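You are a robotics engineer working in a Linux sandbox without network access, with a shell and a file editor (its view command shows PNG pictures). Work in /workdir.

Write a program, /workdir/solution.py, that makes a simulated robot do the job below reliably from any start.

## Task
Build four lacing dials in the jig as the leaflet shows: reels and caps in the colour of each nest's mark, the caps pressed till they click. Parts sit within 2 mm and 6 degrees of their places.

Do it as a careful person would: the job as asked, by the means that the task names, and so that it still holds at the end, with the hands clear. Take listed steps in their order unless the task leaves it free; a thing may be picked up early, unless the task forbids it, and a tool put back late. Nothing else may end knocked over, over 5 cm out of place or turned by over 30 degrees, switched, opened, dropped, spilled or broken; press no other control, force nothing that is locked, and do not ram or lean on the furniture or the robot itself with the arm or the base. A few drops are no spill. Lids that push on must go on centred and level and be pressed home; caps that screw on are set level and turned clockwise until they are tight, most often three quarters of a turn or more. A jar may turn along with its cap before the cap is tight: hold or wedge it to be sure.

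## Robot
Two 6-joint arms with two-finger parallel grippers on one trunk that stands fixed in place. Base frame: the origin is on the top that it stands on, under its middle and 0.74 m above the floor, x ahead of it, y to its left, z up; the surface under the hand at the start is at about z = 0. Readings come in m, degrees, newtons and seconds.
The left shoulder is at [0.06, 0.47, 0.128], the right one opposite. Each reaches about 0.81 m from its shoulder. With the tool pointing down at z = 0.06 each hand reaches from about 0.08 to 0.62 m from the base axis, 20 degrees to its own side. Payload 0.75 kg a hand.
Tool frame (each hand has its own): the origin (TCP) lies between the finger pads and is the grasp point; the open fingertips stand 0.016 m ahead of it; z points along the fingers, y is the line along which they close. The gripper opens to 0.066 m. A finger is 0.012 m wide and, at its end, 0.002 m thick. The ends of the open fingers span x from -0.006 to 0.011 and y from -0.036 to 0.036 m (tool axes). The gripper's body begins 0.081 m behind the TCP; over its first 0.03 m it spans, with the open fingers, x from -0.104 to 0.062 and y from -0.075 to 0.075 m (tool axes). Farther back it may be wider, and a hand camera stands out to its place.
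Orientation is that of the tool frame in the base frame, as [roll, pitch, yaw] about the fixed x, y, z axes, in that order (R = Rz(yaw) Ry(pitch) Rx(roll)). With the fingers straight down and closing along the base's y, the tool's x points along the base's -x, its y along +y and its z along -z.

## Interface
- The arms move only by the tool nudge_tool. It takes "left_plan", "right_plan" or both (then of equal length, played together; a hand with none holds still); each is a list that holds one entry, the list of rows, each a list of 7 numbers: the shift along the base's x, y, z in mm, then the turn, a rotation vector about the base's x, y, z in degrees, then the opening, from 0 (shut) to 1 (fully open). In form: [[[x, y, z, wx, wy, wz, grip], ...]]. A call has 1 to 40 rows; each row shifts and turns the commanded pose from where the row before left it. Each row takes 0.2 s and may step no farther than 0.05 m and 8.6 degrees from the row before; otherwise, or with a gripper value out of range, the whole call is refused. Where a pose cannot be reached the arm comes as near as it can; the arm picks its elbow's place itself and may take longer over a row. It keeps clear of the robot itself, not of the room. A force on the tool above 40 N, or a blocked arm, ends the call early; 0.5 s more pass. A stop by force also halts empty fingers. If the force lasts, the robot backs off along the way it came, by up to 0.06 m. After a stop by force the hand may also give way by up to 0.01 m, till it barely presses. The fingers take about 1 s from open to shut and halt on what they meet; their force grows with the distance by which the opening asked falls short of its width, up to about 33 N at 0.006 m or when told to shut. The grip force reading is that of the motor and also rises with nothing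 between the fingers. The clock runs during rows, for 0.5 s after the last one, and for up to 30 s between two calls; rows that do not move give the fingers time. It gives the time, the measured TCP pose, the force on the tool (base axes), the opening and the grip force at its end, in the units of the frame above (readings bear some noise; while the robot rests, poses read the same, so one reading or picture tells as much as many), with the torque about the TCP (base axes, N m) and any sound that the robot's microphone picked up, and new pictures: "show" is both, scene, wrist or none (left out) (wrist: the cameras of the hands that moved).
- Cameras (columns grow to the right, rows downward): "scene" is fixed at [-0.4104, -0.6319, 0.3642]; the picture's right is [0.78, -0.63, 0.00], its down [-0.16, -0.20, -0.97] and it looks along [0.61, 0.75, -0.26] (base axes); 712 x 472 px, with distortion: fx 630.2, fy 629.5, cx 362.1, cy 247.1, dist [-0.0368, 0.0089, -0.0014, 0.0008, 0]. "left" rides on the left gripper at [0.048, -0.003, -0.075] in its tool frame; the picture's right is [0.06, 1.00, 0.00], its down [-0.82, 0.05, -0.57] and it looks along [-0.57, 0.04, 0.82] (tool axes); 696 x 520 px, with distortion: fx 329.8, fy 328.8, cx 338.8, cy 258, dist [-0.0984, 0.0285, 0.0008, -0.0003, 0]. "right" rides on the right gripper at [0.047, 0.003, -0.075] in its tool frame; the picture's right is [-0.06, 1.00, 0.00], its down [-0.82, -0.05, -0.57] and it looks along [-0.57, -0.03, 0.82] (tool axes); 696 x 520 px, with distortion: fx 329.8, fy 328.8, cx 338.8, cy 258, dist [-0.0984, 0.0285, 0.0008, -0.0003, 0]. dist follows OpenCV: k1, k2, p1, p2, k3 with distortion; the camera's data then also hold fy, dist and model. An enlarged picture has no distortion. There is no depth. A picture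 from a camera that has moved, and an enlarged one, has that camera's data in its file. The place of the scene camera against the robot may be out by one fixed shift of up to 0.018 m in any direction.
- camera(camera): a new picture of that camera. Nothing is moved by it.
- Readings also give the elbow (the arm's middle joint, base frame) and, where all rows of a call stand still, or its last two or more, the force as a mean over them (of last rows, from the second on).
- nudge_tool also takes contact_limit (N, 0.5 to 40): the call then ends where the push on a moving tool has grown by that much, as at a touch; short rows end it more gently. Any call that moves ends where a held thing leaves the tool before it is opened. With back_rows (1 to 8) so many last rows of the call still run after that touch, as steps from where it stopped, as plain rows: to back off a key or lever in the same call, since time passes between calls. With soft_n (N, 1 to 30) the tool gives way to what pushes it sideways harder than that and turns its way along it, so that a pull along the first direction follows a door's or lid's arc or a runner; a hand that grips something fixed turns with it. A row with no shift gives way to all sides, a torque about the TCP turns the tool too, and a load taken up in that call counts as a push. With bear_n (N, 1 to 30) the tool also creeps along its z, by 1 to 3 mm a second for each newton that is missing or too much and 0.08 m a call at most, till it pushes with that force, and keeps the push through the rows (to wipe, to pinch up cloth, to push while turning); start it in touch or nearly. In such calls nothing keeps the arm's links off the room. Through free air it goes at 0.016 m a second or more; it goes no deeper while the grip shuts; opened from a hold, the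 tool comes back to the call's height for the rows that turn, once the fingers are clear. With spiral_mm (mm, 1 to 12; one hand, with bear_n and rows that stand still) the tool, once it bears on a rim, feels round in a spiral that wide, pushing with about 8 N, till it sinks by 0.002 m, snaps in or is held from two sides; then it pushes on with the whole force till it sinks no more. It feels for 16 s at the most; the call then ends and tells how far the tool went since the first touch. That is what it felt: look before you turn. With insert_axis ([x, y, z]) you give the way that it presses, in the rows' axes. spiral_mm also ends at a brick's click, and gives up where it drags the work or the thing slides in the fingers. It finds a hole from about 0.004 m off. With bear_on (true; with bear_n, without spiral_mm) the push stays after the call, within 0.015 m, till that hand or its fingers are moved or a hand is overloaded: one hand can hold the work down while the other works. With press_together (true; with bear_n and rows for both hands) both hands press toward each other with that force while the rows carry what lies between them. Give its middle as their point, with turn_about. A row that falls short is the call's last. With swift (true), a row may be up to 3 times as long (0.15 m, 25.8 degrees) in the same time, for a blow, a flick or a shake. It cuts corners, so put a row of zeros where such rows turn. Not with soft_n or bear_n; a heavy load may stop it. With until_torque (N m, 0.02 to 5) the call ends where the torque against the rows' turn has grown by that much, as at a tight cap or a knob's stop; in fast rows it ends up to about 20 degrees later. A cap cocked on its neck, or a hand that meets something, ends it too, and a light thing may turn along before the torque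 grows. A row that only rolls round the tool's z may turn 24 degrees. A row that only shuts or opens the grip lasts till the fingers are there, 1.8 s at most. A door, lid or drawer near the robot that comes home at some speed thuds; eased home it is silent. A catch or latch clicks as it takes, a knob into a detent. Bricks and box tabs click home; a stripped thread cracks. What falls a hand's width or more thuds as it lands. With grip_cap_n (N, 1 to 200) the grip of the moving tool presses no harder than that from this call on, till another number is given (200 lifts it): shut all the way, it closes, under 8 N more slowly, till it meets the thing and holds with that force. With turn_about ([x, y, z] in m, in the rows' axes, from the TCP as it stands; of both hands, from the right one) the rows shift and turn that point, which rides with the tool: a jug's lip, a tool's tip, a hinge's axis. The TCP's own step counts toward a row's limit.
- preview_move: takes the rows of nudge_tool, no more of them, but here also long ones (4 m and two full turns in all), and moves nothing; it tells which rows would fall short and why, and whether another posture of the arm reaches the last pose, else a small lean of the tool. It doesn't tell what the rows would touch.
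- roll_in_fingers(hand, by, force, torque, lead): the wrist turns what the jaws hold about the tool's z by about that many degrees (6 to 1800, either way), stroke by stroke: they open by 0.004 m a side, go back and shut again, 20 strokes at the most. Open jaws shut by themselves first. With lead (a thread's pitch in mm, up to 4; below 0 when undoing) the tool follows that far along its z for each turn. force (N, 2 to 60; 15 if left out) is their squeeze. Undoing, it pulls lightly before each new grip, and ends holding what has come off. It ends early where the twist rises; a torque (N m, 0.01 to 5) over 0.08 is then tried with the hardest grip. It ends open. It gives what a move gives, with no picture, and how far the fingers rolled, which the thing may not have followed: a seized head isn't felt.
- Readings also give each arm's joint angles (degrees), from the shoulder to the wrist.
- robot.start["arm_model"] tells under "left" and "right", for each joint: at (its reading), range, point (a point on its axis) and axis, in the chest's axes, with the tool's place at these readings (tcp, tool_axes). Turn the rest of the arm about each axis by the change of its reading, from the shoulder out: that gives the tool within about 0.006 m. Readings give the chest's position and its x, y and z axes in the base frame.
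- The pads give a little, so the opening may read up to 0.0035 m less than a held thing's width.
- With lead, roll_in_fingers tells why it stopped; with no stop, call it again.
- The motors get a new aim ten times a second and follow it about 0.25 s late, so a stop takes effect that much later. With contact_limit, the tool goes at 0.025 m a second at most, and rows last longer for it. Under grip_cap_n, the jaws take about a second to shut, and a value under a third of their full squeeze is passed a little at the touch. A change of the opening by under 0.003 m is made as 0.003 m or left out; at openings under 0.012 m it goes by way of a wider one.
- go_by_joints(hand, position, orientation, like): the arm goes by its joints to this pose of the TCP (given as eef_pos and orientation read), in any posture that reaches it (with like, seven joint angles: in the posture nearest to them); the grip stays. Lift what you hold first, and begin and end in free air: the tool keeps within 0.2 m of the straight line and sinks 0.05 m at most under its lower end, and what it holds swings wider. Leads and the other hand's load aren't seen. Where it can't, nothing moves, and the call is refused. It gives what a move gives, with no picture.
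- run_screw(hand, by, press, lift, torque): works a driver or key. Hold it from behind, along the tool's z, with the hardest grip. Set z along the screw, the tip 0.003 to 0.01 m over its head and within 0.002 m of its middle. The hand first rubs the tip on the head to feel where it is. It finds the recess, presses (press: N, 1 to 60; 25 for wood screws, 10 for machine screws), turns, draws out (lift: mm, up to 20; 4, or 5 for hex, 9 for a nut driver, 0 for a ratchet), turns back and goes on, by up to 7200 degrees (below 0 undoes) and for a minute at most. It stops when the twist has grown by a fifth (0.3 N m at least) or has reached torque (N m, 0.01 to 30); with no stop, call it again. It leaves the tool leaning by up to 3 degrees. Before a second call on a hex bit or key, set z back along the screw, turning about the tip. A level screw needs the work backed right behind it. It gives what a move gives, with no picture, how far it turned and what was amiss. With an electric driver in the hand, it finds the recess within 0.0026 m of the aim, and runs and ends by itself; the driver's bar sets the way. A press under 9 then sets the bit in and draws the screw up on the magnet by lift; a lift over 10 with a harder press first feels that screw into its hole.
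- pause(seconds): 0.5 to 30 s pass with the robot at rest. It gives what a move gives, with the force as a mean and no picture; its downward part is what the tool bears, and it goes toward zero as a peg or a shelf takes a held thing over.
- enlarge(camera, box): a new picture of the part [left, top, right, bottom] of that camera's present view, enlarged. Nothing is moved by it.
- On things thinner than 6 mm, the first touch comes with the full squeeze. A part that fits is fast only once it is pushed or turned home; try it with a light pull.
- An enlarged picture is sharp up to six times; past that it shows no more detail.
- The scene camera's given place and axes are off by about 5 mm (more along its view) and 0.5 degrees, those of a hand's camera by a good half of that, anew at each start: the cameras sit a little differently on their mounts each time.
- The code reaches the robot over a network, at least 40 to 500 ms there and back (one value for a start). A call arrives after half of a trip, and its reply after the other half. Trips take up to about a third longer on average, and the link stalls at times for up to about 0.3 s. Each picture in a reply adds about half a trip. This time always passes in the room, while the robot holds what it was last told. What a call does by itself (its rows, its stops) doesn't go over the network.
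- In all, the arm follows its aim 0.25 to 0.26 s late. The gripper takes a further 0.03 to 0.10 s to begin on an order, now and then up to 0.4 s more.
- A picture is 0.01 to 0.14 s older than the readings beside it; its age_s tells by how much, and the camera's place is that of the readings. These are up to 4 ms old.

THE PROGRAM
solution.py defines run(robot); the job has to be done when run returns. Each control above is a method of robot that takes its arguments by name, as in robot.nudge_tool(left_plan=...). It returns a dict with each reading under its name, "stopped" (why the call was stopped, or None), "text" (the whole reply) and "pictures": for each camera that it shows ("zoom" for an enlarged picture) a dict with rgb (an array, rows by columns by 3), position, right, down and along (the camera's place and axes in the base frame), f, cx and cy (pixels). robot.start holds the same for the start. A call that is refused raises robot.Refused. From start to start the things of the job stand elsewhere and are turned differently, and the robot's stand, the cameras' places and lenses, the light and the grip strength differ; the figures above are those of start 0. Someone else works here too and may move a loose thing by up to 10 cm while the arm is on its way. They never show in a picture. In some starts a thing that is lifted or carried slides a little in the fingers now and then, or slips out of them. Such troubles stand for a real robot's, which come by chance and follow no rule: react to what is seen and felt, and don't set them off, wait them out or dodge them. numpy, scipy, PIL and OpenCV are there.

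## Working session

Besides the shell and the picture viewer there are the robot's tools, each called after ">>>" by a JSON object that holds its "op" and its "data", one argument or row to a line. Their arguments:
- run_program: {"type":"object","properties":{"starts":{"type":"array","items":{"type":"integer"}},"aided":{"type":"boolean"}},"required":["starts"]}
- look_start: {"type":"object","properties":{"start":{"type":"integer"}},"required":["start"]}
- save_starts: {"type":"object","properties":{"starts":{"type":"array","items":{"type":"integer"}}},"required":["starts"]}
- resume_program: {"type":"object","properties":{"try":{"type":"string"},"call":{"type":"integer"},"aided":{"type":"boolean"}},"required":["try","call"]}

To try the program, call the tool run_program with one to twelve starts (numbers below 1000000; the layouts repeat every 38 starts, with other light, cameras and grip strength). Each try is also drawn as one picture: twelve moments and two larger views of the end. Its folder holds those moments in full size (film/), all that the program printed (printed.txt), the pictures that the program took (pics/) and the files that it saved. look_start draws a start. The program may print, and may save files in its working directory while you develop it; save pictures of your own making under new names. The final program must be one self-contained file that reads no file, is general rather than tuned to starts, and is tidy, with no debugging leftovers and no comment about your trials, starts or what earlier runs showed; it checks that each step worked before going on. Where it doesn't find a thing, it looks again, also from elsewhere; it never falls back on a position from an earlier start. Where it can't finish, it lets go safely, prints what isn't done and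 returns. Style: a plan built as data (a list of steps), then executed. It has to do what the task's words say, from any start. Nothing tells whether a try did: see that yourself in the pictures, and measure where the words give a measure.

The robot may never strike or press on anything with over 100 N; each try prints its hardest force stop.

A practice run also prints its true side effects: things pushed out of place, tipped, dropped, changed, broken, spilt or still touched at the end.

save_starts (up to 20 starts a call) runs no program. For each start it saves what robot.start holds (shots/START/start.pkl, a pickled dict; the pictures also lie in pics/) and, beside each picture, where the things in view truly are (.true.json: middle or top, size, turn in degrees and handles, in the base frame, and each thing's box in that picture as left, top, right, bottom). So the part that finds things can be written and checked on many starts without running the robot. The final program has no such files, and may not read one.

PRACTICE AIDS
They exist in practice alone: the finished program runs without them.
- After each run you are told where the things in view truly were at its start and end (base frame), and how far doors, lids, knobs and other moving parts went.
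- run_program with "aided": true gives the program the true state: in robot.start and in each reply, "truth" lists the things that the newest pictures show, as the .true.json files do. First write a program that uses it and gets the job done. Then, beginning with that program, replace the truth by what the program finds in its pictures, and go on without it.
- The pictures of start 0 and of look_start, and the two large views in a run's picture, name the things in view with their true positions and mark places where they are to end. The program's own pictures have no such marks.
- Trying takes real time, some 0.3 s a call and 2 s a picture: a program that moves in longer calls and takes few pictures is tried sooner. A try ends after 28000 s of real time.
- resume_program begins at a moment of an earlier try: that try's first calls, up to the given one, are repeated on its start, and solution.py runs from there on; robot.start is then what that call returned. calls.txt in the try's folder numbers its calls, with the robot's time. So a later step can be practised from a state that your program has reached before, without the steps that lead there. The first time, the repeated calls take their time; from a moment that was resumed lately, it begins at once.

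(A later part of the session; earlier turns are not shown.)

```bash
cd /workdir && cat src/30_things.py src/40_arm.py
```

```text
# ---------------------------------------------------------------------------- the things

JIG_TOP = 15.0                          # the jig's frame: on its top, amid the nests, marks at -x
NEST_Y = (99.0, 33.0, -33.0, -99.0)
PLATE = np.array([(-44.2, -145.4, -JIG_TOP), (36.6, 145.4, 0.0)])
MARK_X = (-39.07, -30.74)
TIP = np.array([3.5, 0.0, 16.0])        # midway between the fingertips, in the tool's frame
FULL_OPENING = 66.0


def jig_shape(colours, empty_nests):
    (near, _, _), (far, end, _) = PLATE
    edges = [segment((x, -135, 0), (x, 135, 0), (np.sign(x), 0, 0), "grey", 40) for x in (near, far)]
    for side in (1, -1):
        edges.append(segment((-36, side * end, 0), (28, side * end, 0), (0, side, 0), "grey", 14))
        edges += [rim(4.35, 0, "dark", count=12).moved(Pose.flat(x, side * 135)) for x in (-32, 24)]
    for nest, (y, colour) in enumerate(zip(NEST_Y, colours)):
        for side, x in zip((-1, 1), MARK_X):
            edges.append(segment((x, y - 16, 0), (x, y + 16, 0), (side, 0, 0), colour, 14))
            end = y + side * 17.66
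            edges.append(segment((-37.5, end, 0), (-32.5, end, 0), (0, side, 0), colour, 5))
        if nest in empty_nests:
            edges.append(rim(17.55, 0, "dark", stretch=6.1, count=28).moved(Pose.flat(0, y)))
    return Shape([], inner=joined(edges))


def fingers_shape(opening):
    lines = (((9.35, 0.70, 14), (14.24, 11.22, -10), (1, 0, 0), 20),
             ((8.0, 0.15, 16), (0.5, 0.1, 16), (0, -1, 0), 8),
             ((-0.57, -0.64, 12), (-15.5, 3.52, -30), (0, -1, 0), 20))
    spread = np.array([0, opening / 2, 0])
    return Shape([], inner=joined([
        segment((spread + start) * mirror, (spread + end) * mirror, across * mirror, "dark", count)
        for start, end, across, count in lines for mirror in np.array([(1, 1, 1), (1, -1, 1)])]))


def finger_outlines(opening):
    """Polygons in the tool's frame that cover the fingers as the hand's camera sees them."""
    outline = np.array([(11.5, -1.5, 17), (11.5, 3, 17), (17, 14, -10), (22, 22, -25), (22, 90, -30),
                        (-60, 90, -50), (-40, -1, -50), (-3, -2, 17)]) + (0, opening / 2, 0)
    return [outline, outline * (1, -1, 1)]


@cache
def housing_shape(colour):
    solids = [(0, 17, 0.1, 1.8, 6), (12, 14.4, 1.8, 11.6, 0), (0, 2.4, 1.8, 19, 0)]
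    outline = [rim(17, 0.1, colour, stretch=6), rim(17, 1.8, colour, stretch=6), rim(14.4, 11.6, colour)]
    return Shape(solids, joined(outline), joined([rim(12, 12.1, colour), rim(1.7, 20, "pale", count=12)]))


@cache
def reel_shape(colour):
    solids = [(0, 11.3, 0, 6.5, 0), (3, 6.5, 6.5, 15.5, 0)]
    outline = [rim(11.3, 0, colour), rim(11.3, 6.5, colour), rim(6.5, 15.5, colour)]
    return Shape(solids, joined(outline), rim(3, 16, "dark", count=24))


@cache
def ring_shape(colour):
    solids = [(7, 14.1, 2.1, 7.6, 0), (7, 11.5, 0, 2.1, 0)]
    outline = [rim(14.25, 2.1, colour), rim(14.1, 7.6, colour)]
    return Shape(solids, joined(outline), rim(7, 8, colour, sign=-1))


@cache
def cap_shape(colour):
    solids = [(0, 17.5, 0.5, 9.2, 0), (0, 16.1, 9.2, 11, 0)]
    outline = [rim(17.5, 0.5, colour), rim(17.5, 9.2, colour), rim(16.1, 11, colour)]
    return Shape(solids, joined(outline), rim(9, 11, colour, sign=-1))


@cache
def nested_housing_shape(colour):
    edges = [rim(12, 12.1, colour), rim(1.7, 20, "pale", count=16), rim(17, 1.9, colour, stretch=6)]
    return Shape([(0, 2.4, 2, 19, 0), (12, 14.4, 1.8, 11.6, 0)], inner=joined(edges))


@cache
def nested_reel_shape(colour):
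    solids = [(12, 14.4, -2, 10, 0), (3, 6.5, 6.5, 15.5, 0), (0, 2.4, 0, 17, 0)]
    return Shape(solids, inner=joined([rim(11.3, 6.7, colour), rim(3, 16, colour, sign=-1, count=24)]))


@dataclass(frozen=True)
class Kind:
    name: str
    colours: tuple
    shape: callable
    nested: callable    # what shows of it in its place
    radius: float       # of its footprint
    height: float
    width: float        # across the place where it is gripped
    tips: float         # height of the fingertips above its foot in that grip
    entry: float        # height of its foot above the jig's top where it begins to go in
    seat: float         # and in a finished dial


HOUSING = Kind("housing", ("dark",), housing_shape, nested_housing_shape, 23.0, 20.0, 28.8, 5.0, 0.0, -2.0)
REEL = Kind("reel", ("red", "blue"), reel_shape, nested_reel_shape, 11.3, 16.0, 13.0, 10.2, 18.0, 0.0)
RING = Kind("ratchet ring", ("pale",), ring_shape, ring_shape, 14.5, 8.0, 28.5, 3.2, 16.0, 10.0)
CAP = Kind("cap", ("red", "blue"), cap_shape, cap_shape, 18.0, 11.0, 35.2, 3.0, 17.5, 10.0)
KINDS = (HOUSING, REEL, RING, CAP)


@dataclass(eq=False)
class Part:
    kind: Kind
    colour: str
    pose: Pose
    doubt: float = 0.0      # distance of the camera that placed it; more if partly hidden

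    @property
    def shape(self):
        return self.kind.shape(self.colour)

    def hulls(self, margin=0.0):
        """Point sets whose convex hulls make up the part."""
        return [self.pose(np.vstack([rim(outer + margin, z, "dark", stretch, count=20).points
                                     for z in (low, high)]))
                for _, outer, low, high, stretch in self.shape.solids]


def corners(box):
    return np.array([(x, y, z) for x in box[:, 0] for y in box[:, 1] for z in box[:, 2]])

# ---------------------------------------------------------------------------- the arms

JOINTS = [0, 1, 3, 4, 5, 6]
FRICTION = np.array([0.2, 0.65, 0.5, 0.3, 0.25, 0.2]) * DEG    # how far each joint trails its aim
STIFFNESS = np.array([43, 265, 227, 10, 37, 10]) * 1000.0      # of each joint, N mm a radian
INWARD_SWING = 75.0 * DEG       # the robot keeps its base joints from swinging much farther in
WRIST = np.array([0.0, 0.0, -200.0])
FINGERS_DOWN = np.diag([-1.0, 1.0, -1.0])


def grip_point(lean):
    """The point between the fingertips that is set on a part's axis; it is lower on a leaning hand."""
    return TIP + (np.clip(lean / (10 * DEG), -3, 3), 0, 0)


def hand_pose(stance):
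    """The tool's pose for a stance (x, y, z of the grip point, yaw, lean away from the camera)."""
    axes = turn(UP * stance[3]) @ turn((0, -stance[4], 0)) @ FINGERS_DOWN
    return Pose(axes, stance[:3] - axes @ grip_point(stance[4]))


def squared_up(columns):
    return Rotation.from_matrix(np.column_stack(columns)).as_matrix()


class Arm:
    """One arm: its kinematics, its calibration, and moves that allow for its joints' friction."""

    def __init__(self, robot, name):
        self.robot, self.name, self.side = robot, name, 1 if name == "left" else -1
        model, chest = robot.start["arm_model"][name], np.array(robot.start["chest position"])
        self.reference = np.radians(model["at"])[JOINTS]
        self.limits = np.radians(model["range"])[JOINTS]
        self.pivots = (np.array(model["point"])[JOINTS] + chest) * 1000
        self.axes = np.array([a / np.linalg.norm(a) for a in np.array(model["axis"])[JOINTS]])
        self.reference_tool = Pose(squared_up(model["tool_axes"]), (model["tcp"] + chest) * 1000)
        self.errors = np.zeros(12)          # six joint offsets, then the camera mount's
        self.bias = np.zeros(6)             # what the aim must lead by, apart from friction
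        self.grip = 1.0
        self.held = None                    # the part in the fingers, posed in the tool's frame
        self.read(robot.start)
        self.aim = self.angles
        picture = robot.start["pictures"][name]
        camera = Pose(squared_up([picture[k] for k in ("right", "down", "along")]),
                      np.array(picture["position"]) * 1000)
        self.given_mount = self.chain(self.angles)[0].inverse() @ camera

    def chain(self, angles):
        """The tool's pose at these joint angles, and its Jacobian."""
        link, pivots, axes = Pose(), [], []
        for pivot, axis, angle in zip(self.pivots, self.axes, angles - self.reference):
            pivots.append(link(pivot))
            axes.append(link.R @ axis)
            spin = turn(axis * angle)
            link = link @ Pose(spin, pivot - spin @ pivot)
        tool = link @ self.reference_tool
        return tool, np.c_[np.cross(axes, tool.t - pivots), axes].T

    def solve(self, pose, angles):
        """The joint angles near the given ones that reach the pose, or None."""
        for _ in range(25):
            tool, jacobian = self.chain(angles)
            step = np.linalg.lstsq(jacobian, np.r_[pose.t - tool.t, turn_vector(pose.R @ tool.R.T)])[0]
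            angles = angles + step / max(1, np.abs(step).max() / 0.4)
            if np.abs(step).max() < 1e-4:
                return angles
        return None

    def bearing(self, point):
        return np.arctan2(point[1] - self.pivots[0, 1], point[0] - self.pivots[0, 0])

    def angles_for(self, stance, elbow=24 * DEG, swing=INWARD_SWING):
        """The joint readings at which the hand truly has this stance, or None if out of reach."""
        pose = hand_pose(stance)
        bearing = self.bearing(pose(WRIST))
        if -self.side * bearing - self.errors[0] > swing:
            return None
        seed = np.array([-self.side * bearing, 0.2, 1.6, 0, 1.3, self.side * (stance[3] - bearing)])
        angles = self.solve(pose, seed)
        if angles is None:
            return None
        angles = angles - self.errors[:6]
        room = np.minimum(angles - self.limits[:, 0], self.limits[:, 1] - angles)
        return angles if room.min() > 3 * DEG and room[2] > elbow else None

    def read(self, reply):
        self.reply = reply
        axes = Rotation.from_euler("xyz", reply[f"{self.name}_orientation"], degrees=True).as_matrix()
        coarse = np.radians(reply[f"{self.name}_joint angles"])[JOINTS]
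        fine = self.solve(Pose(axes, np.array(reply[f"{self.name}_eef_pos"]) * 1000), coarse)
        self.angles = coarse if fine is None else fine
        self.opening = reply[f"{self.name}_grip_width"] * 1000

    def tool_with(self, errors):
        return self.chain(self.angles + errors[:6])[0]

    def mount_with(self, errors):
        return self.given_mount.nudged(errors[6:])

    @property
    def tool(self):
        return self.tool_with(self.errors)

    @property
    def mount(self):
        return self.mount_with(self.errors)

    @property
    def stance(self):
        tool = self.tool
        rough = self.bearing(tool(WRIST)) + self.side * self.angles[5]
        yaw = rough + wrap(np.arctan2(-tool.R[0, 1], tool.R[1, 1]) - rough)
        lean = np.arctan2(-tool.R[2, 0], -tool.R[2, 2])
        return np.r_[tool(grip_point(lean)), yaw, lean]

    def rows(self, aims, longest=(45.0, 8.0)):
        """Rows that take the commanded pose through these joint aims, in steps the robot accepts."""
        poses, rows = [self.chain(aim)[0] for aim in (self.aim, *aims)], []
        for a, b in zip(poses, poses[1:]):
            step = np.array([b.t - a.t, turn_vector(b.R @ a.R.T) / DEG])
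            count = int(np.max(np.linalg.norm(step, axis=1) / longest)) + 1
            rows += [[*(step.ravel() / count).tolist(), self.grip]] * count
        return rows

    def may_follow(self, path):
        """Whether the robot, which keeps clear of itself, would go along this path."""
        rows = self.rows(path[::-1][::len(path) // 36 + 1][::-1], longest=np.inf)
        return "every row is in reach" in self.robot.preview_move(**{f"{self.name}_plan": [rows]})["text"]

    def send(self, aims, rest=1, **options):
        """Run the aims; False if the robot stopped or fell short on the way."""
        rows = self.rows(aims) + [[0.0] * 6 + [self.grip]] * rest
        for first in range(0, len(rows), 40):
            self.read(self.robot.nudge_tool(**{f"{self.name}_plan": [rows[first:first + 40]]}, **options))
            if self.reply["stopped"] or "out of reach" in self.reply["text"]:
                self.aim = self.angles + self.bias
                return False
        self.aim = aims[-1] if len(aims) else self.aim
        return True

    def led(self, path):
        """Aims that lead a path of joint readings by what the joints will trail."""
        steps = np.diff([self.angles, *path], axis=0)
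        return np.array(path) + self.bias + FRICTION * np.clip(steps / (0.1 * DEG), -1, 1)

    def follow(self, path, **options):
        """Go along a path of joint readings and learn from where the joints come to rest."""
        before, bias = self.angles, self.bias  #D
        arrived = self.send(self.led(path), **options)
        keep('move', arm=self.name, before=before, path=np.array(path), aim=self.aim, after=self.angles, bias=bias)  #D
        if arrived:
            self.bias = self.bias + 0.5 * np.clip(path[-1] - self.angles, -DEG, DEG)
        return arrived

    def line(self, pose, step):
        """A straight path to a true pose of the tool nearby."""
        tool, angles, path = self.tool, self.angles + self.errors[:6], []
        whole = tool.step_to(pose)
        count = int(max(np.linalg.norm(whole[:3]) / step, np.linalg.norm(whole[3:]) / (5 * DEG))) + 1
        for share in np.linspace(0, 1, count + 1)[1:]:
            angles = self.solve(tool.nudged(whole * share), angles)
            if angles is None:
                raise Setback("a place is out of the arm's reach")
            path.append(angles - self.errors[:6])
        return path

    def move(self, pose, step=8.0, **options):
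        return self.follow(self.line(pose, step), **options)

    def push(self, pose, step=4.0):
        """Aim at a pose that something may keep the tool from; the soft joints make the push light."""
        return self.send(self.led(self.line(pose, step)))

    def bear(self, angles, newtons, point):
        """Press straight down through a point, from the posture with these joint readings."""
        tool, jacobian = self.chain(angles + self.errors[:6])
        force = -UP * newtons
        lead = jacobian.T @ np.r_[force, np.cross(point - tool.t, force)] / STIFFNESS
        return self.send(np.linspace(self.aim, angles + self.bias + lead, 5)[1:], rest=2)

    def relax(self):
        self.send([self.angles + self.bias])

    def set_opening(self, opening, rest=2, **options):
        self.grip = float(np.clip(opening / FULL_OPENING, 0, 1))
        self.send([], rest, **options)

    def grips(self, kind):
        return abs(self.opening + 1.2 - kind.width) < 2.5

    def view_of(self, picture):
        to_camera = self.mount.inverse()
        return View(picture, self.tool @ self.mount, [to_camera(o) for o in finger_outlines(self.opening)])

    def look(self):
        reply = self.robot.camera(camera=self.name)
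        if f"{self.name}_eef_pos" in reply:
            self.read(reply)
        return self.view_of(reply["pictures"][self.name])

    def look_closely(self, view, point, half_height):
        """An enlarged picture round a point that the view shows."""
        half = half_height * view.focal[0] / view.pose.inverse()(point)[2] * np.array([4 / 3, 1])
        half = np.minimum(half, view.size / 2 - 1)
        middle = np.clip(view.project(point), half, view.size - half)
        box = [int(v) for v in np.r_[middle - half, middle + half]]
        picture = self.robot.enlarge(camera=self.name, box=box)["pictures"]["zoom"]
        return self.view_of(picture)


class Setback(Exception):
    """Something did not go as meant; the step is tried again."""


class Calibration:
    """A running least-squares estimate of the jig's place and of both arms' errors."""

    def __init__(self, arms):
        self.arms = arms
        arm_spread = np.r_[np.array([0.8, 0.7, 0.8, 2, 1.5, 5]) * DEG, [2.2] * 3, [0.3 * DEG] * 3]
        self.root = np.diag(1 / np.r_[1000, 1000, 3, arm_spread, arm_spread])
        self.state = np.zeros(27)

    @property
    def jig(self):
        return self.jig_in(self.state)

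    @staticmethod
    def jig_in(state):
        return Pose.flat(state[0], state[1], JIG_TOP, state[2])

    def errors_in(self, state, arm):
        return state[3:].reshape(2, 12)[self.arms.index(arm)]

    def absorb(self, misses, limit=60):
        """Take in a measurement, given as its misses in standard errors, unless it is far off."""
        result = least_squares(lambda s: np.r_[misses(s), self.root @ (s - self.state)], self.state,
                               method="lm")
        if 2 * result.cost > limit:
            return False
        self.state, self.root = result.x, np.linalg.qr(result.jac, mode="r")
        for arm in self.arms:
            arm.errors = self.errors_in(self.state, arm)
        return True

    @staticmethod
    def whitener(fit, slack):
        """Scales a step of a fitted pose to standard errors, with slack added to the fit's own."""
        spread = np.linalg.inv(fit.weight + 1e-6 * np.eye(6)) + np.diag(np.square(slack))
        return np.linalg.cholesky(np.linalg.inv(spread)).T

    def saw_jig(self, arm, fit):
        scale = self.whitener(fit, [0.6] * 3 + [0.25 * DEG] * 3)

        def misses(state):
            errors = self.errors_in(state, arm)
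            camera = arm.tool_with(errors) @ arm.mount_with(errors)
            return scale @ fit.pose.step_to(camera.inverse() @ self.jig_in(state))

        return self.absorb(misses)

    def saw_fingers(self, arm, fit):
        def misses(state):
            return (arm.mount_with(self.errors_in(state, arm))(fit.pose(TIP)) - TIP) / 0.5

        return self.absorb(misses)

    def saw_on_bench(self, arm, fit):
        def misses(state):
            errors = self.errors_in(state, arm)
            return (arm.tool_with(errors) @ arm.mount_with(errors))(fit.pose.t)[2:] / 1.0

        return self.absorb(misses, limit=25)
```

```bash
cd /workdir && cat src/50_find.py src/60_bench.py src/70_moves.py src/75_holds.py
```

```text
# ---------------------------------------------------------------------------- finding things

BENCH = np.array([(-130.0, -690.0), (680.0, 690.0)])       # where loose parts are looked for


def blobs(mask):
    closed = cv2.morphologyEx(np.uint8(mask), cv2.MORPH_CLOSE, np.ones((3, 3), np.uint8))
    outlines = cv2.findContours(closed, cv2.RETR_EXTERNAL, cv2.CHAIN_APPROX_NONE)[0]
    return [outline[:, 0] for outline in outlines if len(outline) >= 16]


def find_marks(view, masks):
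    """The coloured oblongs that could be the jig's marks: (colour, middle)."""
    marks = []
    for colour in ("red", "blue"):
        for outline in blobs(masks[..., COLOURS.index(colour)] * view.clear):
            footprint = np.float32(view.on_level(outline, JIG_TOP)[:, :2])
            middle, sides, _ = cv2.minAreaRect(footprint)
            if 27 < max(sides) < 46 and 5 < min(sides) < 13 and view.shows(outline).all():
                marks.append((colour, np.array(middle)))
    return marks


def find_jig(view):
    """The colours of the marks from left to right and the jig's fit, if all four marks show."""
    bench = bench_colour(view)
    if bench is None:
        return None
    marks = sorted(find_marks(view, colour_masks(view, bench)), key=lambda mark: -mark[1][1])
    model = np.array([(np.mean(MARK_X), y, 0) for y in NEST_Y])
    for row in combinations(marks, 4):
        colours, middles = zip(*row)
        steps = np.diff(middles, axis=0)
        lengths = np.linalg.norm(steps, axis=1)
        if np.abs(lengths - 66).max() > 14 or np.abs(steps - steps.mean(axis=0)).max() > 9:
            continue
        level = Pose.flat(*np.mean(middles, axis=0), JIG_TOP, np.arctan2(*steps[1] * (1, -1)))
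        guess = view.pose.inverse() @ level @ Pose.flat(-np.mean(MARK_X), 0)
        pixels = view.project(np.c_[middles, [JIG_TOP] * 4])
        spread = np.array([20, 20, 20, 0.04, 0.04, 0.1])
        step = least_squares(lambda s: np.r_[(view.pixels(guess.nudged(s)(model)) - pixels).ravel(),
                                             s / spread], np.zeros(6)).x
        pose = guess.nudged(step)
        for _ in range(3):
            fit = fit_shape([view], jig_shape(colours, range(4)), pose, spread, 1.2)
            pose = fit.pose
        if fit.share > 0.6:
            return colours, fit
    return None


def fit_fingers(picture, arm):
    view = View(picture, Pose())
    shape, given = fingers_shape(arm.opening), arm.given_mount.inverse()
    fits = [fit_shape([view], shape, given.shifted((0, 0, depth)), [3] * 3 + [0.3 * DEG] * 3, 8)
            for depth in (-6, -3, 0, 3, 6)]
    return max(fits, key=lambda fit: fit.matched)


def silhouette(view, part, corner, size):
    mask = np.zeros(size[::-1], np.uint8)
    for points in part.hulls():
        pixels = np.int32((view.project(points) - corner) * 8)
        cv2.fillConvexPoly(mask, cv2.convexHull(pixels), 1, shift=3)
    return mask > 0


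def middle_of(mask):
    return np.argwhere(mask).mean(axis=0)[::-1]


def explain_blob(view, masks, outline, kind, colour):
    """Lay an upright part over a blob: how well it covers it (0 to 1), and the part."""
    margin = int(np.ptp(outline, axis=0).max() * 0.6) + 4
    corner = np.maximum(outline.min(axis=0) - margin, 0)
    end = np.minimum(outline.max(axis=0) + margin, view.size)
    window = np.s_[corner[1]:end[1], corner[0]:end[0]]
    clear = view.clear[window] > 0
    blob = cv2.fillPoly(np.zeros(clear.shape, np.uint8), [cv2.convexHull(outline - corner)], 1) > 0
    blob &= clear
    if masks[window][blob, COLOURS.index(colour)].mean() < 0.35:
        return 0.0, None
    target = view.on_level(middle_of(blob) + corner, kind.height / 3)[0]
    footprint = view.on_level(outline, 1.0)[:, :2]
    if not 0.9 < np.ptp(footprint, axis=0).max() / kind.radius < 4.5:
        return 0.0, None
    best, place = (0.0, None), target * (1, 1, 0)
    for yaw in np.arange(0, np.pi, 15 * DEG) if kind is HOUSING else (0.0,):
        for _ in range(4):
            part = Part(kind, colour, Pose.flat(*place, yaw))
            model = silhouette(view, part, corner, end - corner)
            if not np.any(model & clear):
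                return best
            place = place + target - view.on_level(middle_of(model & clear) + corner, kind.height / 3)[0]
        around = cv2.dilate(np.uint8(model), np.ones((9, 9), np.uint8)).astype(bool) & clear & ~model
        if np.any(around) and masks[window][around, 0].mean() > 0.5:
            overlap = np.sum(model & blob) / np.sum((model & clear) | blob)
            best = max(best, (overlap, part), key=lambda pair: pair[0])
    return best


def find_parts(view, masks):
    """The loose parts that stand upright on the bench in this view."""
    parts = []
    for colour in COLOURS[1:]:
        for outline in blobs(masks[..., COLOURS.index(colour)] * view.clear):
            place = view.on_level(outline.mean(axis=0), 5.0)[0]
            if np.any(place[:2] < BENCH[0]) or np.any(place[:2] > BENCH[1]):
                continue
            if np.linalg.norm((place - view.pose.t)[:2]) > max(1.5 * view.pose.t[2], 170):
                continue
            overlap, part = max((explain_blob(view, masks, outline, kind, colour)
                                 for kind in KINDS if colour in kind.colours), key=lambda pair: pair[0])
            if overlap > 0.76:
                whole = view.shows(view.project(np.vstack(part.hulls(2.0)))).mean()
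                part.doubt = np.linalg.norm(place - view.pose.t) * (1 if whole > 0.97 else 4)
                part.overlap = overlap  #D
                if whole > 0.7:
                    parts.append(part)
    return parts

# ---------------------------------------------------------------------------- the bench

CELL = 5.0
LEAFLET_LEAN, LEAFLET_HEIGHT = 0.35, 275.0
BODY = np.array([(x, y, z) for z in (-81, -150) for x in (-35, 25) for y in (-75, -38, 0, 38, 75)]
                + [(x, y, z) for z in (-81, -150) for x in (-104, -70) for y in (-25, 25)]
                + [(x, y, z) for x, z in ((45, -66), (57, -68), (62, -81)) for y in (-16, 0, 16)])


@cache
def hand_points(opening):
    """Points on the outside of the fingers and of the gripper's body, in the tool's frame."""
    fingers = [(x, side * (opening / 2 + out), TIP[2] - rise)
               for rise in (0, 4, 8, 13, 19, 26, 40, 60) for side in (1, -1)
               for x in np.linspace(-1 - 0.36 * rise, 10 + 0.2 * rise, 3) for out in (0, 3 + 0.44 * rise)]
    return np.vstack([fingers, BODY])


def gap_to_box(points, box):
    return np.linalg.norm(np.maximum(np.maximum(box[0] - points, points - box[1]), 0), axis=1)


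def gap_to_tube(points, radius, top, stretch=0.0):
    out = np.hypot(np.maximum(np.abs(points[:, 0]) - stretch, 0), points[:, 1]) - radius
    return np.hypot(np.maximum(out, 0), np.maximum(points[:, 2] - top, 0))


class Bench:
    """What the cameras have shown so far: loose parts, the dials in the jig, and the leaflet."""

    def __init__(self, arms):
        self.arms = arms
        self.calibration = Calibration(arms)
        self.marks = None
        self.loose = []
        self.dials = [[] for _ in NEST_Y]       # the parts in each nest, posed in the jig's frame
        self.green = {}
        self.failed = []                        # holds that did not work
        self.missing = []                       # parts as they were last seen before they went
        x, y = np.meshgrid(*(np.arange(low, high, CELL) for low, high in BENCH.T), indexing="ij")
        self.cells = np.stack([x, y, 0 * x], -1)
        self.seen_bare, self.seen_pale = np.zeros((2, *x.shape), bool)
        self.leaflet_gap = np.full(x.shape, 1000.0)

    @property
    def jig(self):
        return self.calibration.jig

    def built(self, jig=None):
        return [replace(part, pose=(jig or self.jig) @ part.pose) for dial in self.dials for part in dial]

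    def seat(self, nest, kind):
        """Where a part belongs, in the jig's frame: in the nest, or on the housing's axis."""
        x, y = self.dials[nest][0].pose.t[:2] if self.dials[nest] else (0, NEST_Y[nest])
        return Pose.flat(x, y, kind.seat)

    def known_hulls(self, arm):
        """Hulls round the parts in the jig and in this hand."""
        held = [replace(arm.held, pose=arm.tool @ arm.held.pose)] if arm.held else []
        return [hull for part in self.built() + held for hull in part.hulls(2.5)]

    def masks(self, arm, view):
        green = bench_colour(view)
        if green is not None:
            self.green[arm] = green
        return colour_masks(view, self.green[arm])

    def note(self, arm, view):
        """Bring the map up to date with a view; returns the loose parts that it shows."""
        view = view.without([self.jig(corners(PLATE + [(-2, -2, 0), (2, 2, 1)]))] + self.known_hulls(arm))
        masks = self.masks(arm, view)
        self.note_leaflet(view, masks)
        found = find_parts(view, masks)
        for old in list(self.loose):
            new = min(found, key=lambda part: apart(part.pose.t, old.pose.t), default=None)
            if new and apart(new.pose.t, old.pose.t) < 20:
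                if apart(new.pose.t, old.pose.t) < 10 and new.doubt > 1.5 * old.doubt:
                    found[found.index(new)] = old
                self.loose.remove(old)
            elif is_gone(view, masks, old):
                self.lose(old)
        self.loose += found
        return found

    def lose(self, part):
        self.loose = [other for other in self.loose if other is not part]
        self.missing.append(part)

    def note_leaflet(self, view, masks):
        """The leaflet is the large pale patch behind the jig that no view has shown as bare."""
        in_camera = view.pose.inverse()(self.cells)
        pixels = view.pixels(in_camera)
        shown = view.shows(pixels) & (in_camera[..., 2] > 0.6 * np.linalg.norm(in_camera, axis=-1))
        bare = cv2.erode(masks[..., 0], np.ones((7, 7), np.uint8))
        self.seen_bare |= shown & (view.sample(bare, pixels) > 0.5)
        self.seen_pale |= shown & (view.sample(masks[..., 0], pixels) < 0.5)
        patch = np.uint8(self.seen_pale & ~self.seen_bare & (self.cells[..., 0] > self.jig.t[0] + 50))
        patch = cv2.morphologyEx(patch, cv2.MORPH_OPEN, np.ones((15, 15), np.uint8))
        self.leaflet_gap = np.minimum(cv2.distanceTransform(1 - patch, cv2.DIST_L2, 5) * CELL, 1000)

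    def gap_to_tall(self, points, hands=()):
        """The least distance from these points to the leaflet, the post, the arms' bases and
        these hands."""
        shifted = points[:, :2] - np.outer(points[:, 2], (LEAFLET_LEAN, 0))
        cell = np.clip(np.int32((shifted - BENCH[0]) / CELL + 0.5), 0, np.array(self.leaflet_gap.shape) - 1)
        leaflet = np.maximum(self.leaflet_gap[cell[:, 0], cell[:, 1]], points[:, 2] - LEAFLET_HEIGHT)
        gaps = [leaflet, gap_to_tube(points, 45, 60), gap_to_tube(points, 28, 600)]
        gaps += [gap_to_tube(points - arm.pivots[0] * (1, 1, 0), 70, 150) for arm in self.arms]
        gaps += [gap_to_tube(points - hand * (1, 1, 0), 130, 600) for hand in hands]
        return min(gap.min() for gap in gaps)

    def gap_to_low(self, points, ignored=()):
        """The least distance from these points to the jig, the arms' base plates and the parts."""
        gaps = [gap_to_box(self.jig.inverse()(points), PLATE).min()]
        gaps += [gap_to_tube(points - arm.pivots[0] * (1, 1, 0), 105, 12).min() for arm in self.arms]
        for part in self.loose + self.built():
            if part not in ignored and apart(part.pose.t, points[0]) < 200:
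                local = part.pose.inverse()(points)
                gaps += [gap_to_tube(local, outer, high, stretch).min()
                         for _, outer, _, high, stretch in part.shape.solids]
        return min(gaps)

    def free_spots(self, part):
        """Places seen bare in front of the robot where a part could stand, and the room there."""
        spots = self.cells[::2, ::2][self.seen_bare[::2, ::2]]
        x, y = spots[:, 0], np.abs(spots[:, 1])
        spots = spots[(y < 300) & (x > 200 - 0.25 * y) & (x < 460)]
        gaps = [gap_to_box(self.jig.inverse()(spots), PLATE) - 5]
        gaps += [np.linalg.norm(spots - other.pose.t, axis=1) - other.kind.radius
                 for other in self.loose if other is not part]
        room = np.min(gaps, axis=0) - part.kind.radius
        return spots[room > 9], room[room > 9]

    def fit_jig(self, arm, view, search):
        empty = [nest for nest, dial in enumerate(self.dials) if not dial]
        view = view.without(self.known_hulls(arm))
        pose = view.pose.inverse() @ self.jig
        for reach in (search, 1.2):
            fit = fit_shape([view], jig_shape(self.marks, empty), pose, [5] * 3 + [DEG] * 3, reach)
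            pose = fit.pose
        return fit if fit.share > 0.55 and fit.matched > 50 else None


def apart(a, b):
    return np.hypot(a[0] - b[0], a[1] - b[1])


def is_gone(view, masks, part):
    """Whether the view shows bare bench where the part was."""
    points = np.vstack(part.hulls())
    if view.pose.inverse()(points)[:, 2].min() < 20 or view.shows(view.project(points)).mean() < 0.9:
        return False
    return masks[view.covered_by(part.hulls()) > 0, 0].mean() > 0.8

# ---------------------------------------------------------------------------- getting about

TRAVEL = 62.0                   # fingertip height at which a carried part clears everything low
HUBS = ((250, 300), (230, 170), (330, 420), (190, 260))     # open places to turn at, y to the arm's side


def stance_at(x, y, z, yaw=0.0, lean=0.0):
    return np.array([x, y, z, yaw, lean], float)


def raised(stance, z):
    return np.r_[stance[:2], max(stance[2], z), stance[3:]]


def stances_along(waypoints):
    stances = []
    for start, end in zip(waypoints, waypoints[1:]):
        way = end - start
        count = np.ceil(max(np.linalg.norm(way[:3]) / 28, np.abs(way[3:]).max() / (6 * DEG)) - 0.02)
        if count:
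            shares = np.linspace(0, 1, int(count) + 2)[1:]
            stances += [start + way * (0.5 * s + 0.25 - 0.25 * np.cos(np.pi * s)) for s in shares]
    return stances or [waypoints[-1]]


def ways_to(arm, goal):
    """Lists of waypoints to a stance, shortest first: straight, or by way of an open place."""
    start = arm.stance
    first, last = raised(start, TRAVEL), raised(goal, TRAVEL)
    middles = [[]]
    for x, y in HUBS:
        hub = np.array([x, y * arm.side, (first[2] + last[2]) / 2])
        middles += [[np.r_[hub, (first[3:] + last[3:]) / 2]], [np.r_[hub, first[3:]], np.r_[hub, last[3:]]]]
    if apart(start, goal) < 10 and np.abs(start[3:] - goal[3:]).max() < 10 * DEG:
        return [[start, goal]]
    return sorted(([start, first, *middle, last, goal] for middle in middles),
                  key=lambda way: len(stances_along(way)))


def find_path(bench, arm, goal, then=()):
    """A path of joint readings to a stance that keeps clear of all tall things, or None.

    The stances in `then` must be in reach from its end as well."""
    points = hand_points(FULL_OPENING)
    ends, hands = [arm.stance, goal, *then], [other.tool.t for other in bench.arms if other is not arm]
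    needed = min(25, min(bench.gap_to_tall(hand_pose(end)(points), hands) for end in ends) - 3)
    refusals = 0
    for way in ways_to(arm, goal):
        stances = stances_along(way)
        if any(bench.gap_to_tall(hand_pose(stance)(points), hands) < needed for stance in stances):
            continue
        path = [arm.angles_for(stance, 12 * DEG, INWARD_SWING + DEG) for stance in [*stances, *then]]
        if any(angles is None for angles in path):
            continue
        if arm.may_follow(path):
            return path[:len(stances)]
        refusals += 1
        if refusals == 2:
            break
    return None


def go(bench, arm, goal, then=()):
    path = find_path(bench, arm, goal, then)
    if path is None:
        raise Setback(f"the {arm.name} hand found no way")
    if not arm.follow(path):
        raise Setback(f"the {arm.name} hand was stopped")

# ---------------------------------------------------------------------------- choosing a hold

LEANS = np.radians([0, -12, 12, -23, 23, -33, 33, 42, 49, 54, 57])
YAWS = np.radians(np.arange(-270, 270, 15))
EASY_REACH = 500.0


@dataclass
class Hold:
    """A way for one hand to stand round a part."""
    cost: float
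    arm: Arm
    stance: np.ndarray
    opening: float


def stance_round(kind, place, yaw, lean=0.0):
    return stance_at(place[0], place[1], place[2] + kind.tips + 2 * abs(np.sin(lean)), yaw, lean)


def in_reach(arm, stance):
    return all(arm.angles_for(s) is not None for s in (stance, raised(stance, TRAVEL)))


def strain(bench, arm, stance):
    """What a stance costs for a long reach, for nearness to tall things and for having failed."""
    pose = hand_pose(stance)
    tall = bench.gap_to_tall(pose(hand_points(FULL_OPENING)))
    if tall < 8 or pose(BODY)[:, 2].min() < 6:
        return np.inf
    failures = sum(hold.arm is arm and apart(hold.stance, stance) < 20
                   and np.abs(hold.stance[3:] - stance[3:]).max() < 0.3 for hold in bench.failed)
    reach = apart(pose(WRIST), arm.pivots[0])
    return max(0, 35 - tall) ** 2 / 40 + (max(0, reach - EASY_REACH) / 25) ** 2 + 8 * failures


def holds_at(bench, arm, kind, place, ignored=(), leans=LEANS, yaws=YAWS):
    """The ways this hand can stand round a part at a place without touching anything, best first."""
    holds = []
    for lean in leans if apart(place, arm.pivots[0]) < 720 else ():
        if holds and min(hold.cost for hold in holds) < abs(lean) / (3 * DEG):
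            break
        for yaw in yaws:
            stance = stance_round(kind, place, yaw, lean)
            bearing = arm.bearing(hand_pose(stance)(WRIST))
            if abs(yaw - bearing) > 160 * DEG or not in_reach(arm, stance):
                continue
            for spare in (7.0, 4.0):
                low = bench.gap_to_low(hand_pose(stance)(hand_points(kind.width + 2 * spare)), ignored)
                if low > 5:
                    break
            cost = (strain(bench, arm, stance) + max(0, 9 - low) ** 2 / 4 + 7 - spare
                    + abs(lean) / (3 * DEG) + (wrap(yaw - bearing / 2) / 1.5) ** 2)
            if low > 1.5 and cost < np.inf:
                holds.append(Hold(cost, arm, stance, kind.width + 2 * spare))
    return sorted(holds, key=lambda hold: hold.cost)


def holds_at_nest(bench, arm, kind, nest, yaws):
    """The ways this hand can stand upright over a nest, its camera best on the marks' side."""
    place, holds = bench.jig(bench.seat(nest, kind).t), []
    for yaw in yaws:
        stance = stance_round(kind, place, yaw)
        cost = strain(bench, arm, stance) + (yaw / 0.6) ** 2
        if cost < np.inf and in_reach(arm, stance):
            holds.append(Hold(cost, arm, stance, kind.width + 8))
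    return sorted(holds, key=lambda hold: hold.cost)


def placing_yaws(bench, kind, yaw_to_part):
    """The hand's yaws that suit a nest, for a hand turned so far against the part."""
    if kind is HOUSING:
        return bench.jig.yaw + wrap(yaw_to_part, np.pi) + np.array([0, np.pi, -np.pi])
    return np.radians([0, 30, -30, 60, -60, 90, -90, 135, -135])


def direct_routes(bench, part, nest):
    """Each hand's best way to take a part straight to a nest: (hold at the part, hold at the nest)."""
    for arm in bench.arms:
        routes = []
        for hold in holds_at(bench, arm, part.kind, part.pose.t, [part], leans=[0]):
            yaws = placing_yaws(bench, part.kind, hold.stance[3] - part.pose.yaw)
            routes += [(hold, end) for end in holds_at_nest(bench, arm, part.kind, nest, yaws)[:1]]
            if part.kind is not HOUSING:
                break
        if routes:
            yield min(routes, key=route_cost)


def hold_at_free_spot(bench, giver, part, lean, takers):
    """A way for one hand to set a part down where one of the takers can pick it up, or None."""
    spots, room = bench.free_spots(part)
    reach = np.array([np.linalg.norm((spots - arm.pivots[0])[:, :2], axis=1) for arm in (giver, *takers)])
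    excess = np.maximum(np.array([reach[0], reach[1:].min(axis=0)]) - EASY_REACH, 0) / 25
    costs = np.sum(excess ** 2, axis=0) + np.maximum(30 - room, 0) ** 2 / 25 + reach[0] / 500
    for spot in spots[np.argsort(costs)[:120:4]]:
        if any(holds_at(bench, arm, part.kind, spot, [part], [0], YAWS[::2]) for arm in takers):
            for hold in holds_at(bench, giver, part.kind, spot, [part], [lean]):
                return hold
    return None


def relay_routes(bench, part, nest):
    """Each hand's best way to set a part down where it can be taken on to the nest."""
    takers = [arm for arm in bench.arms
              if holds_at_nest(bench, arm, part.kind, nest, placing_yaws(bench, CAP, 0))]
    for giver in bench.arms if takers else ():
        for hold in holds_at(bench, giver, part.kind, part.pose.t, [part])[:1]:
            end = hold_at_free_spot(bench, giver, part, hold.stance[4], takers)
            if end:
                yield hold, end


def route_cost(route):
    return route[0].cost + route[1].cost
```

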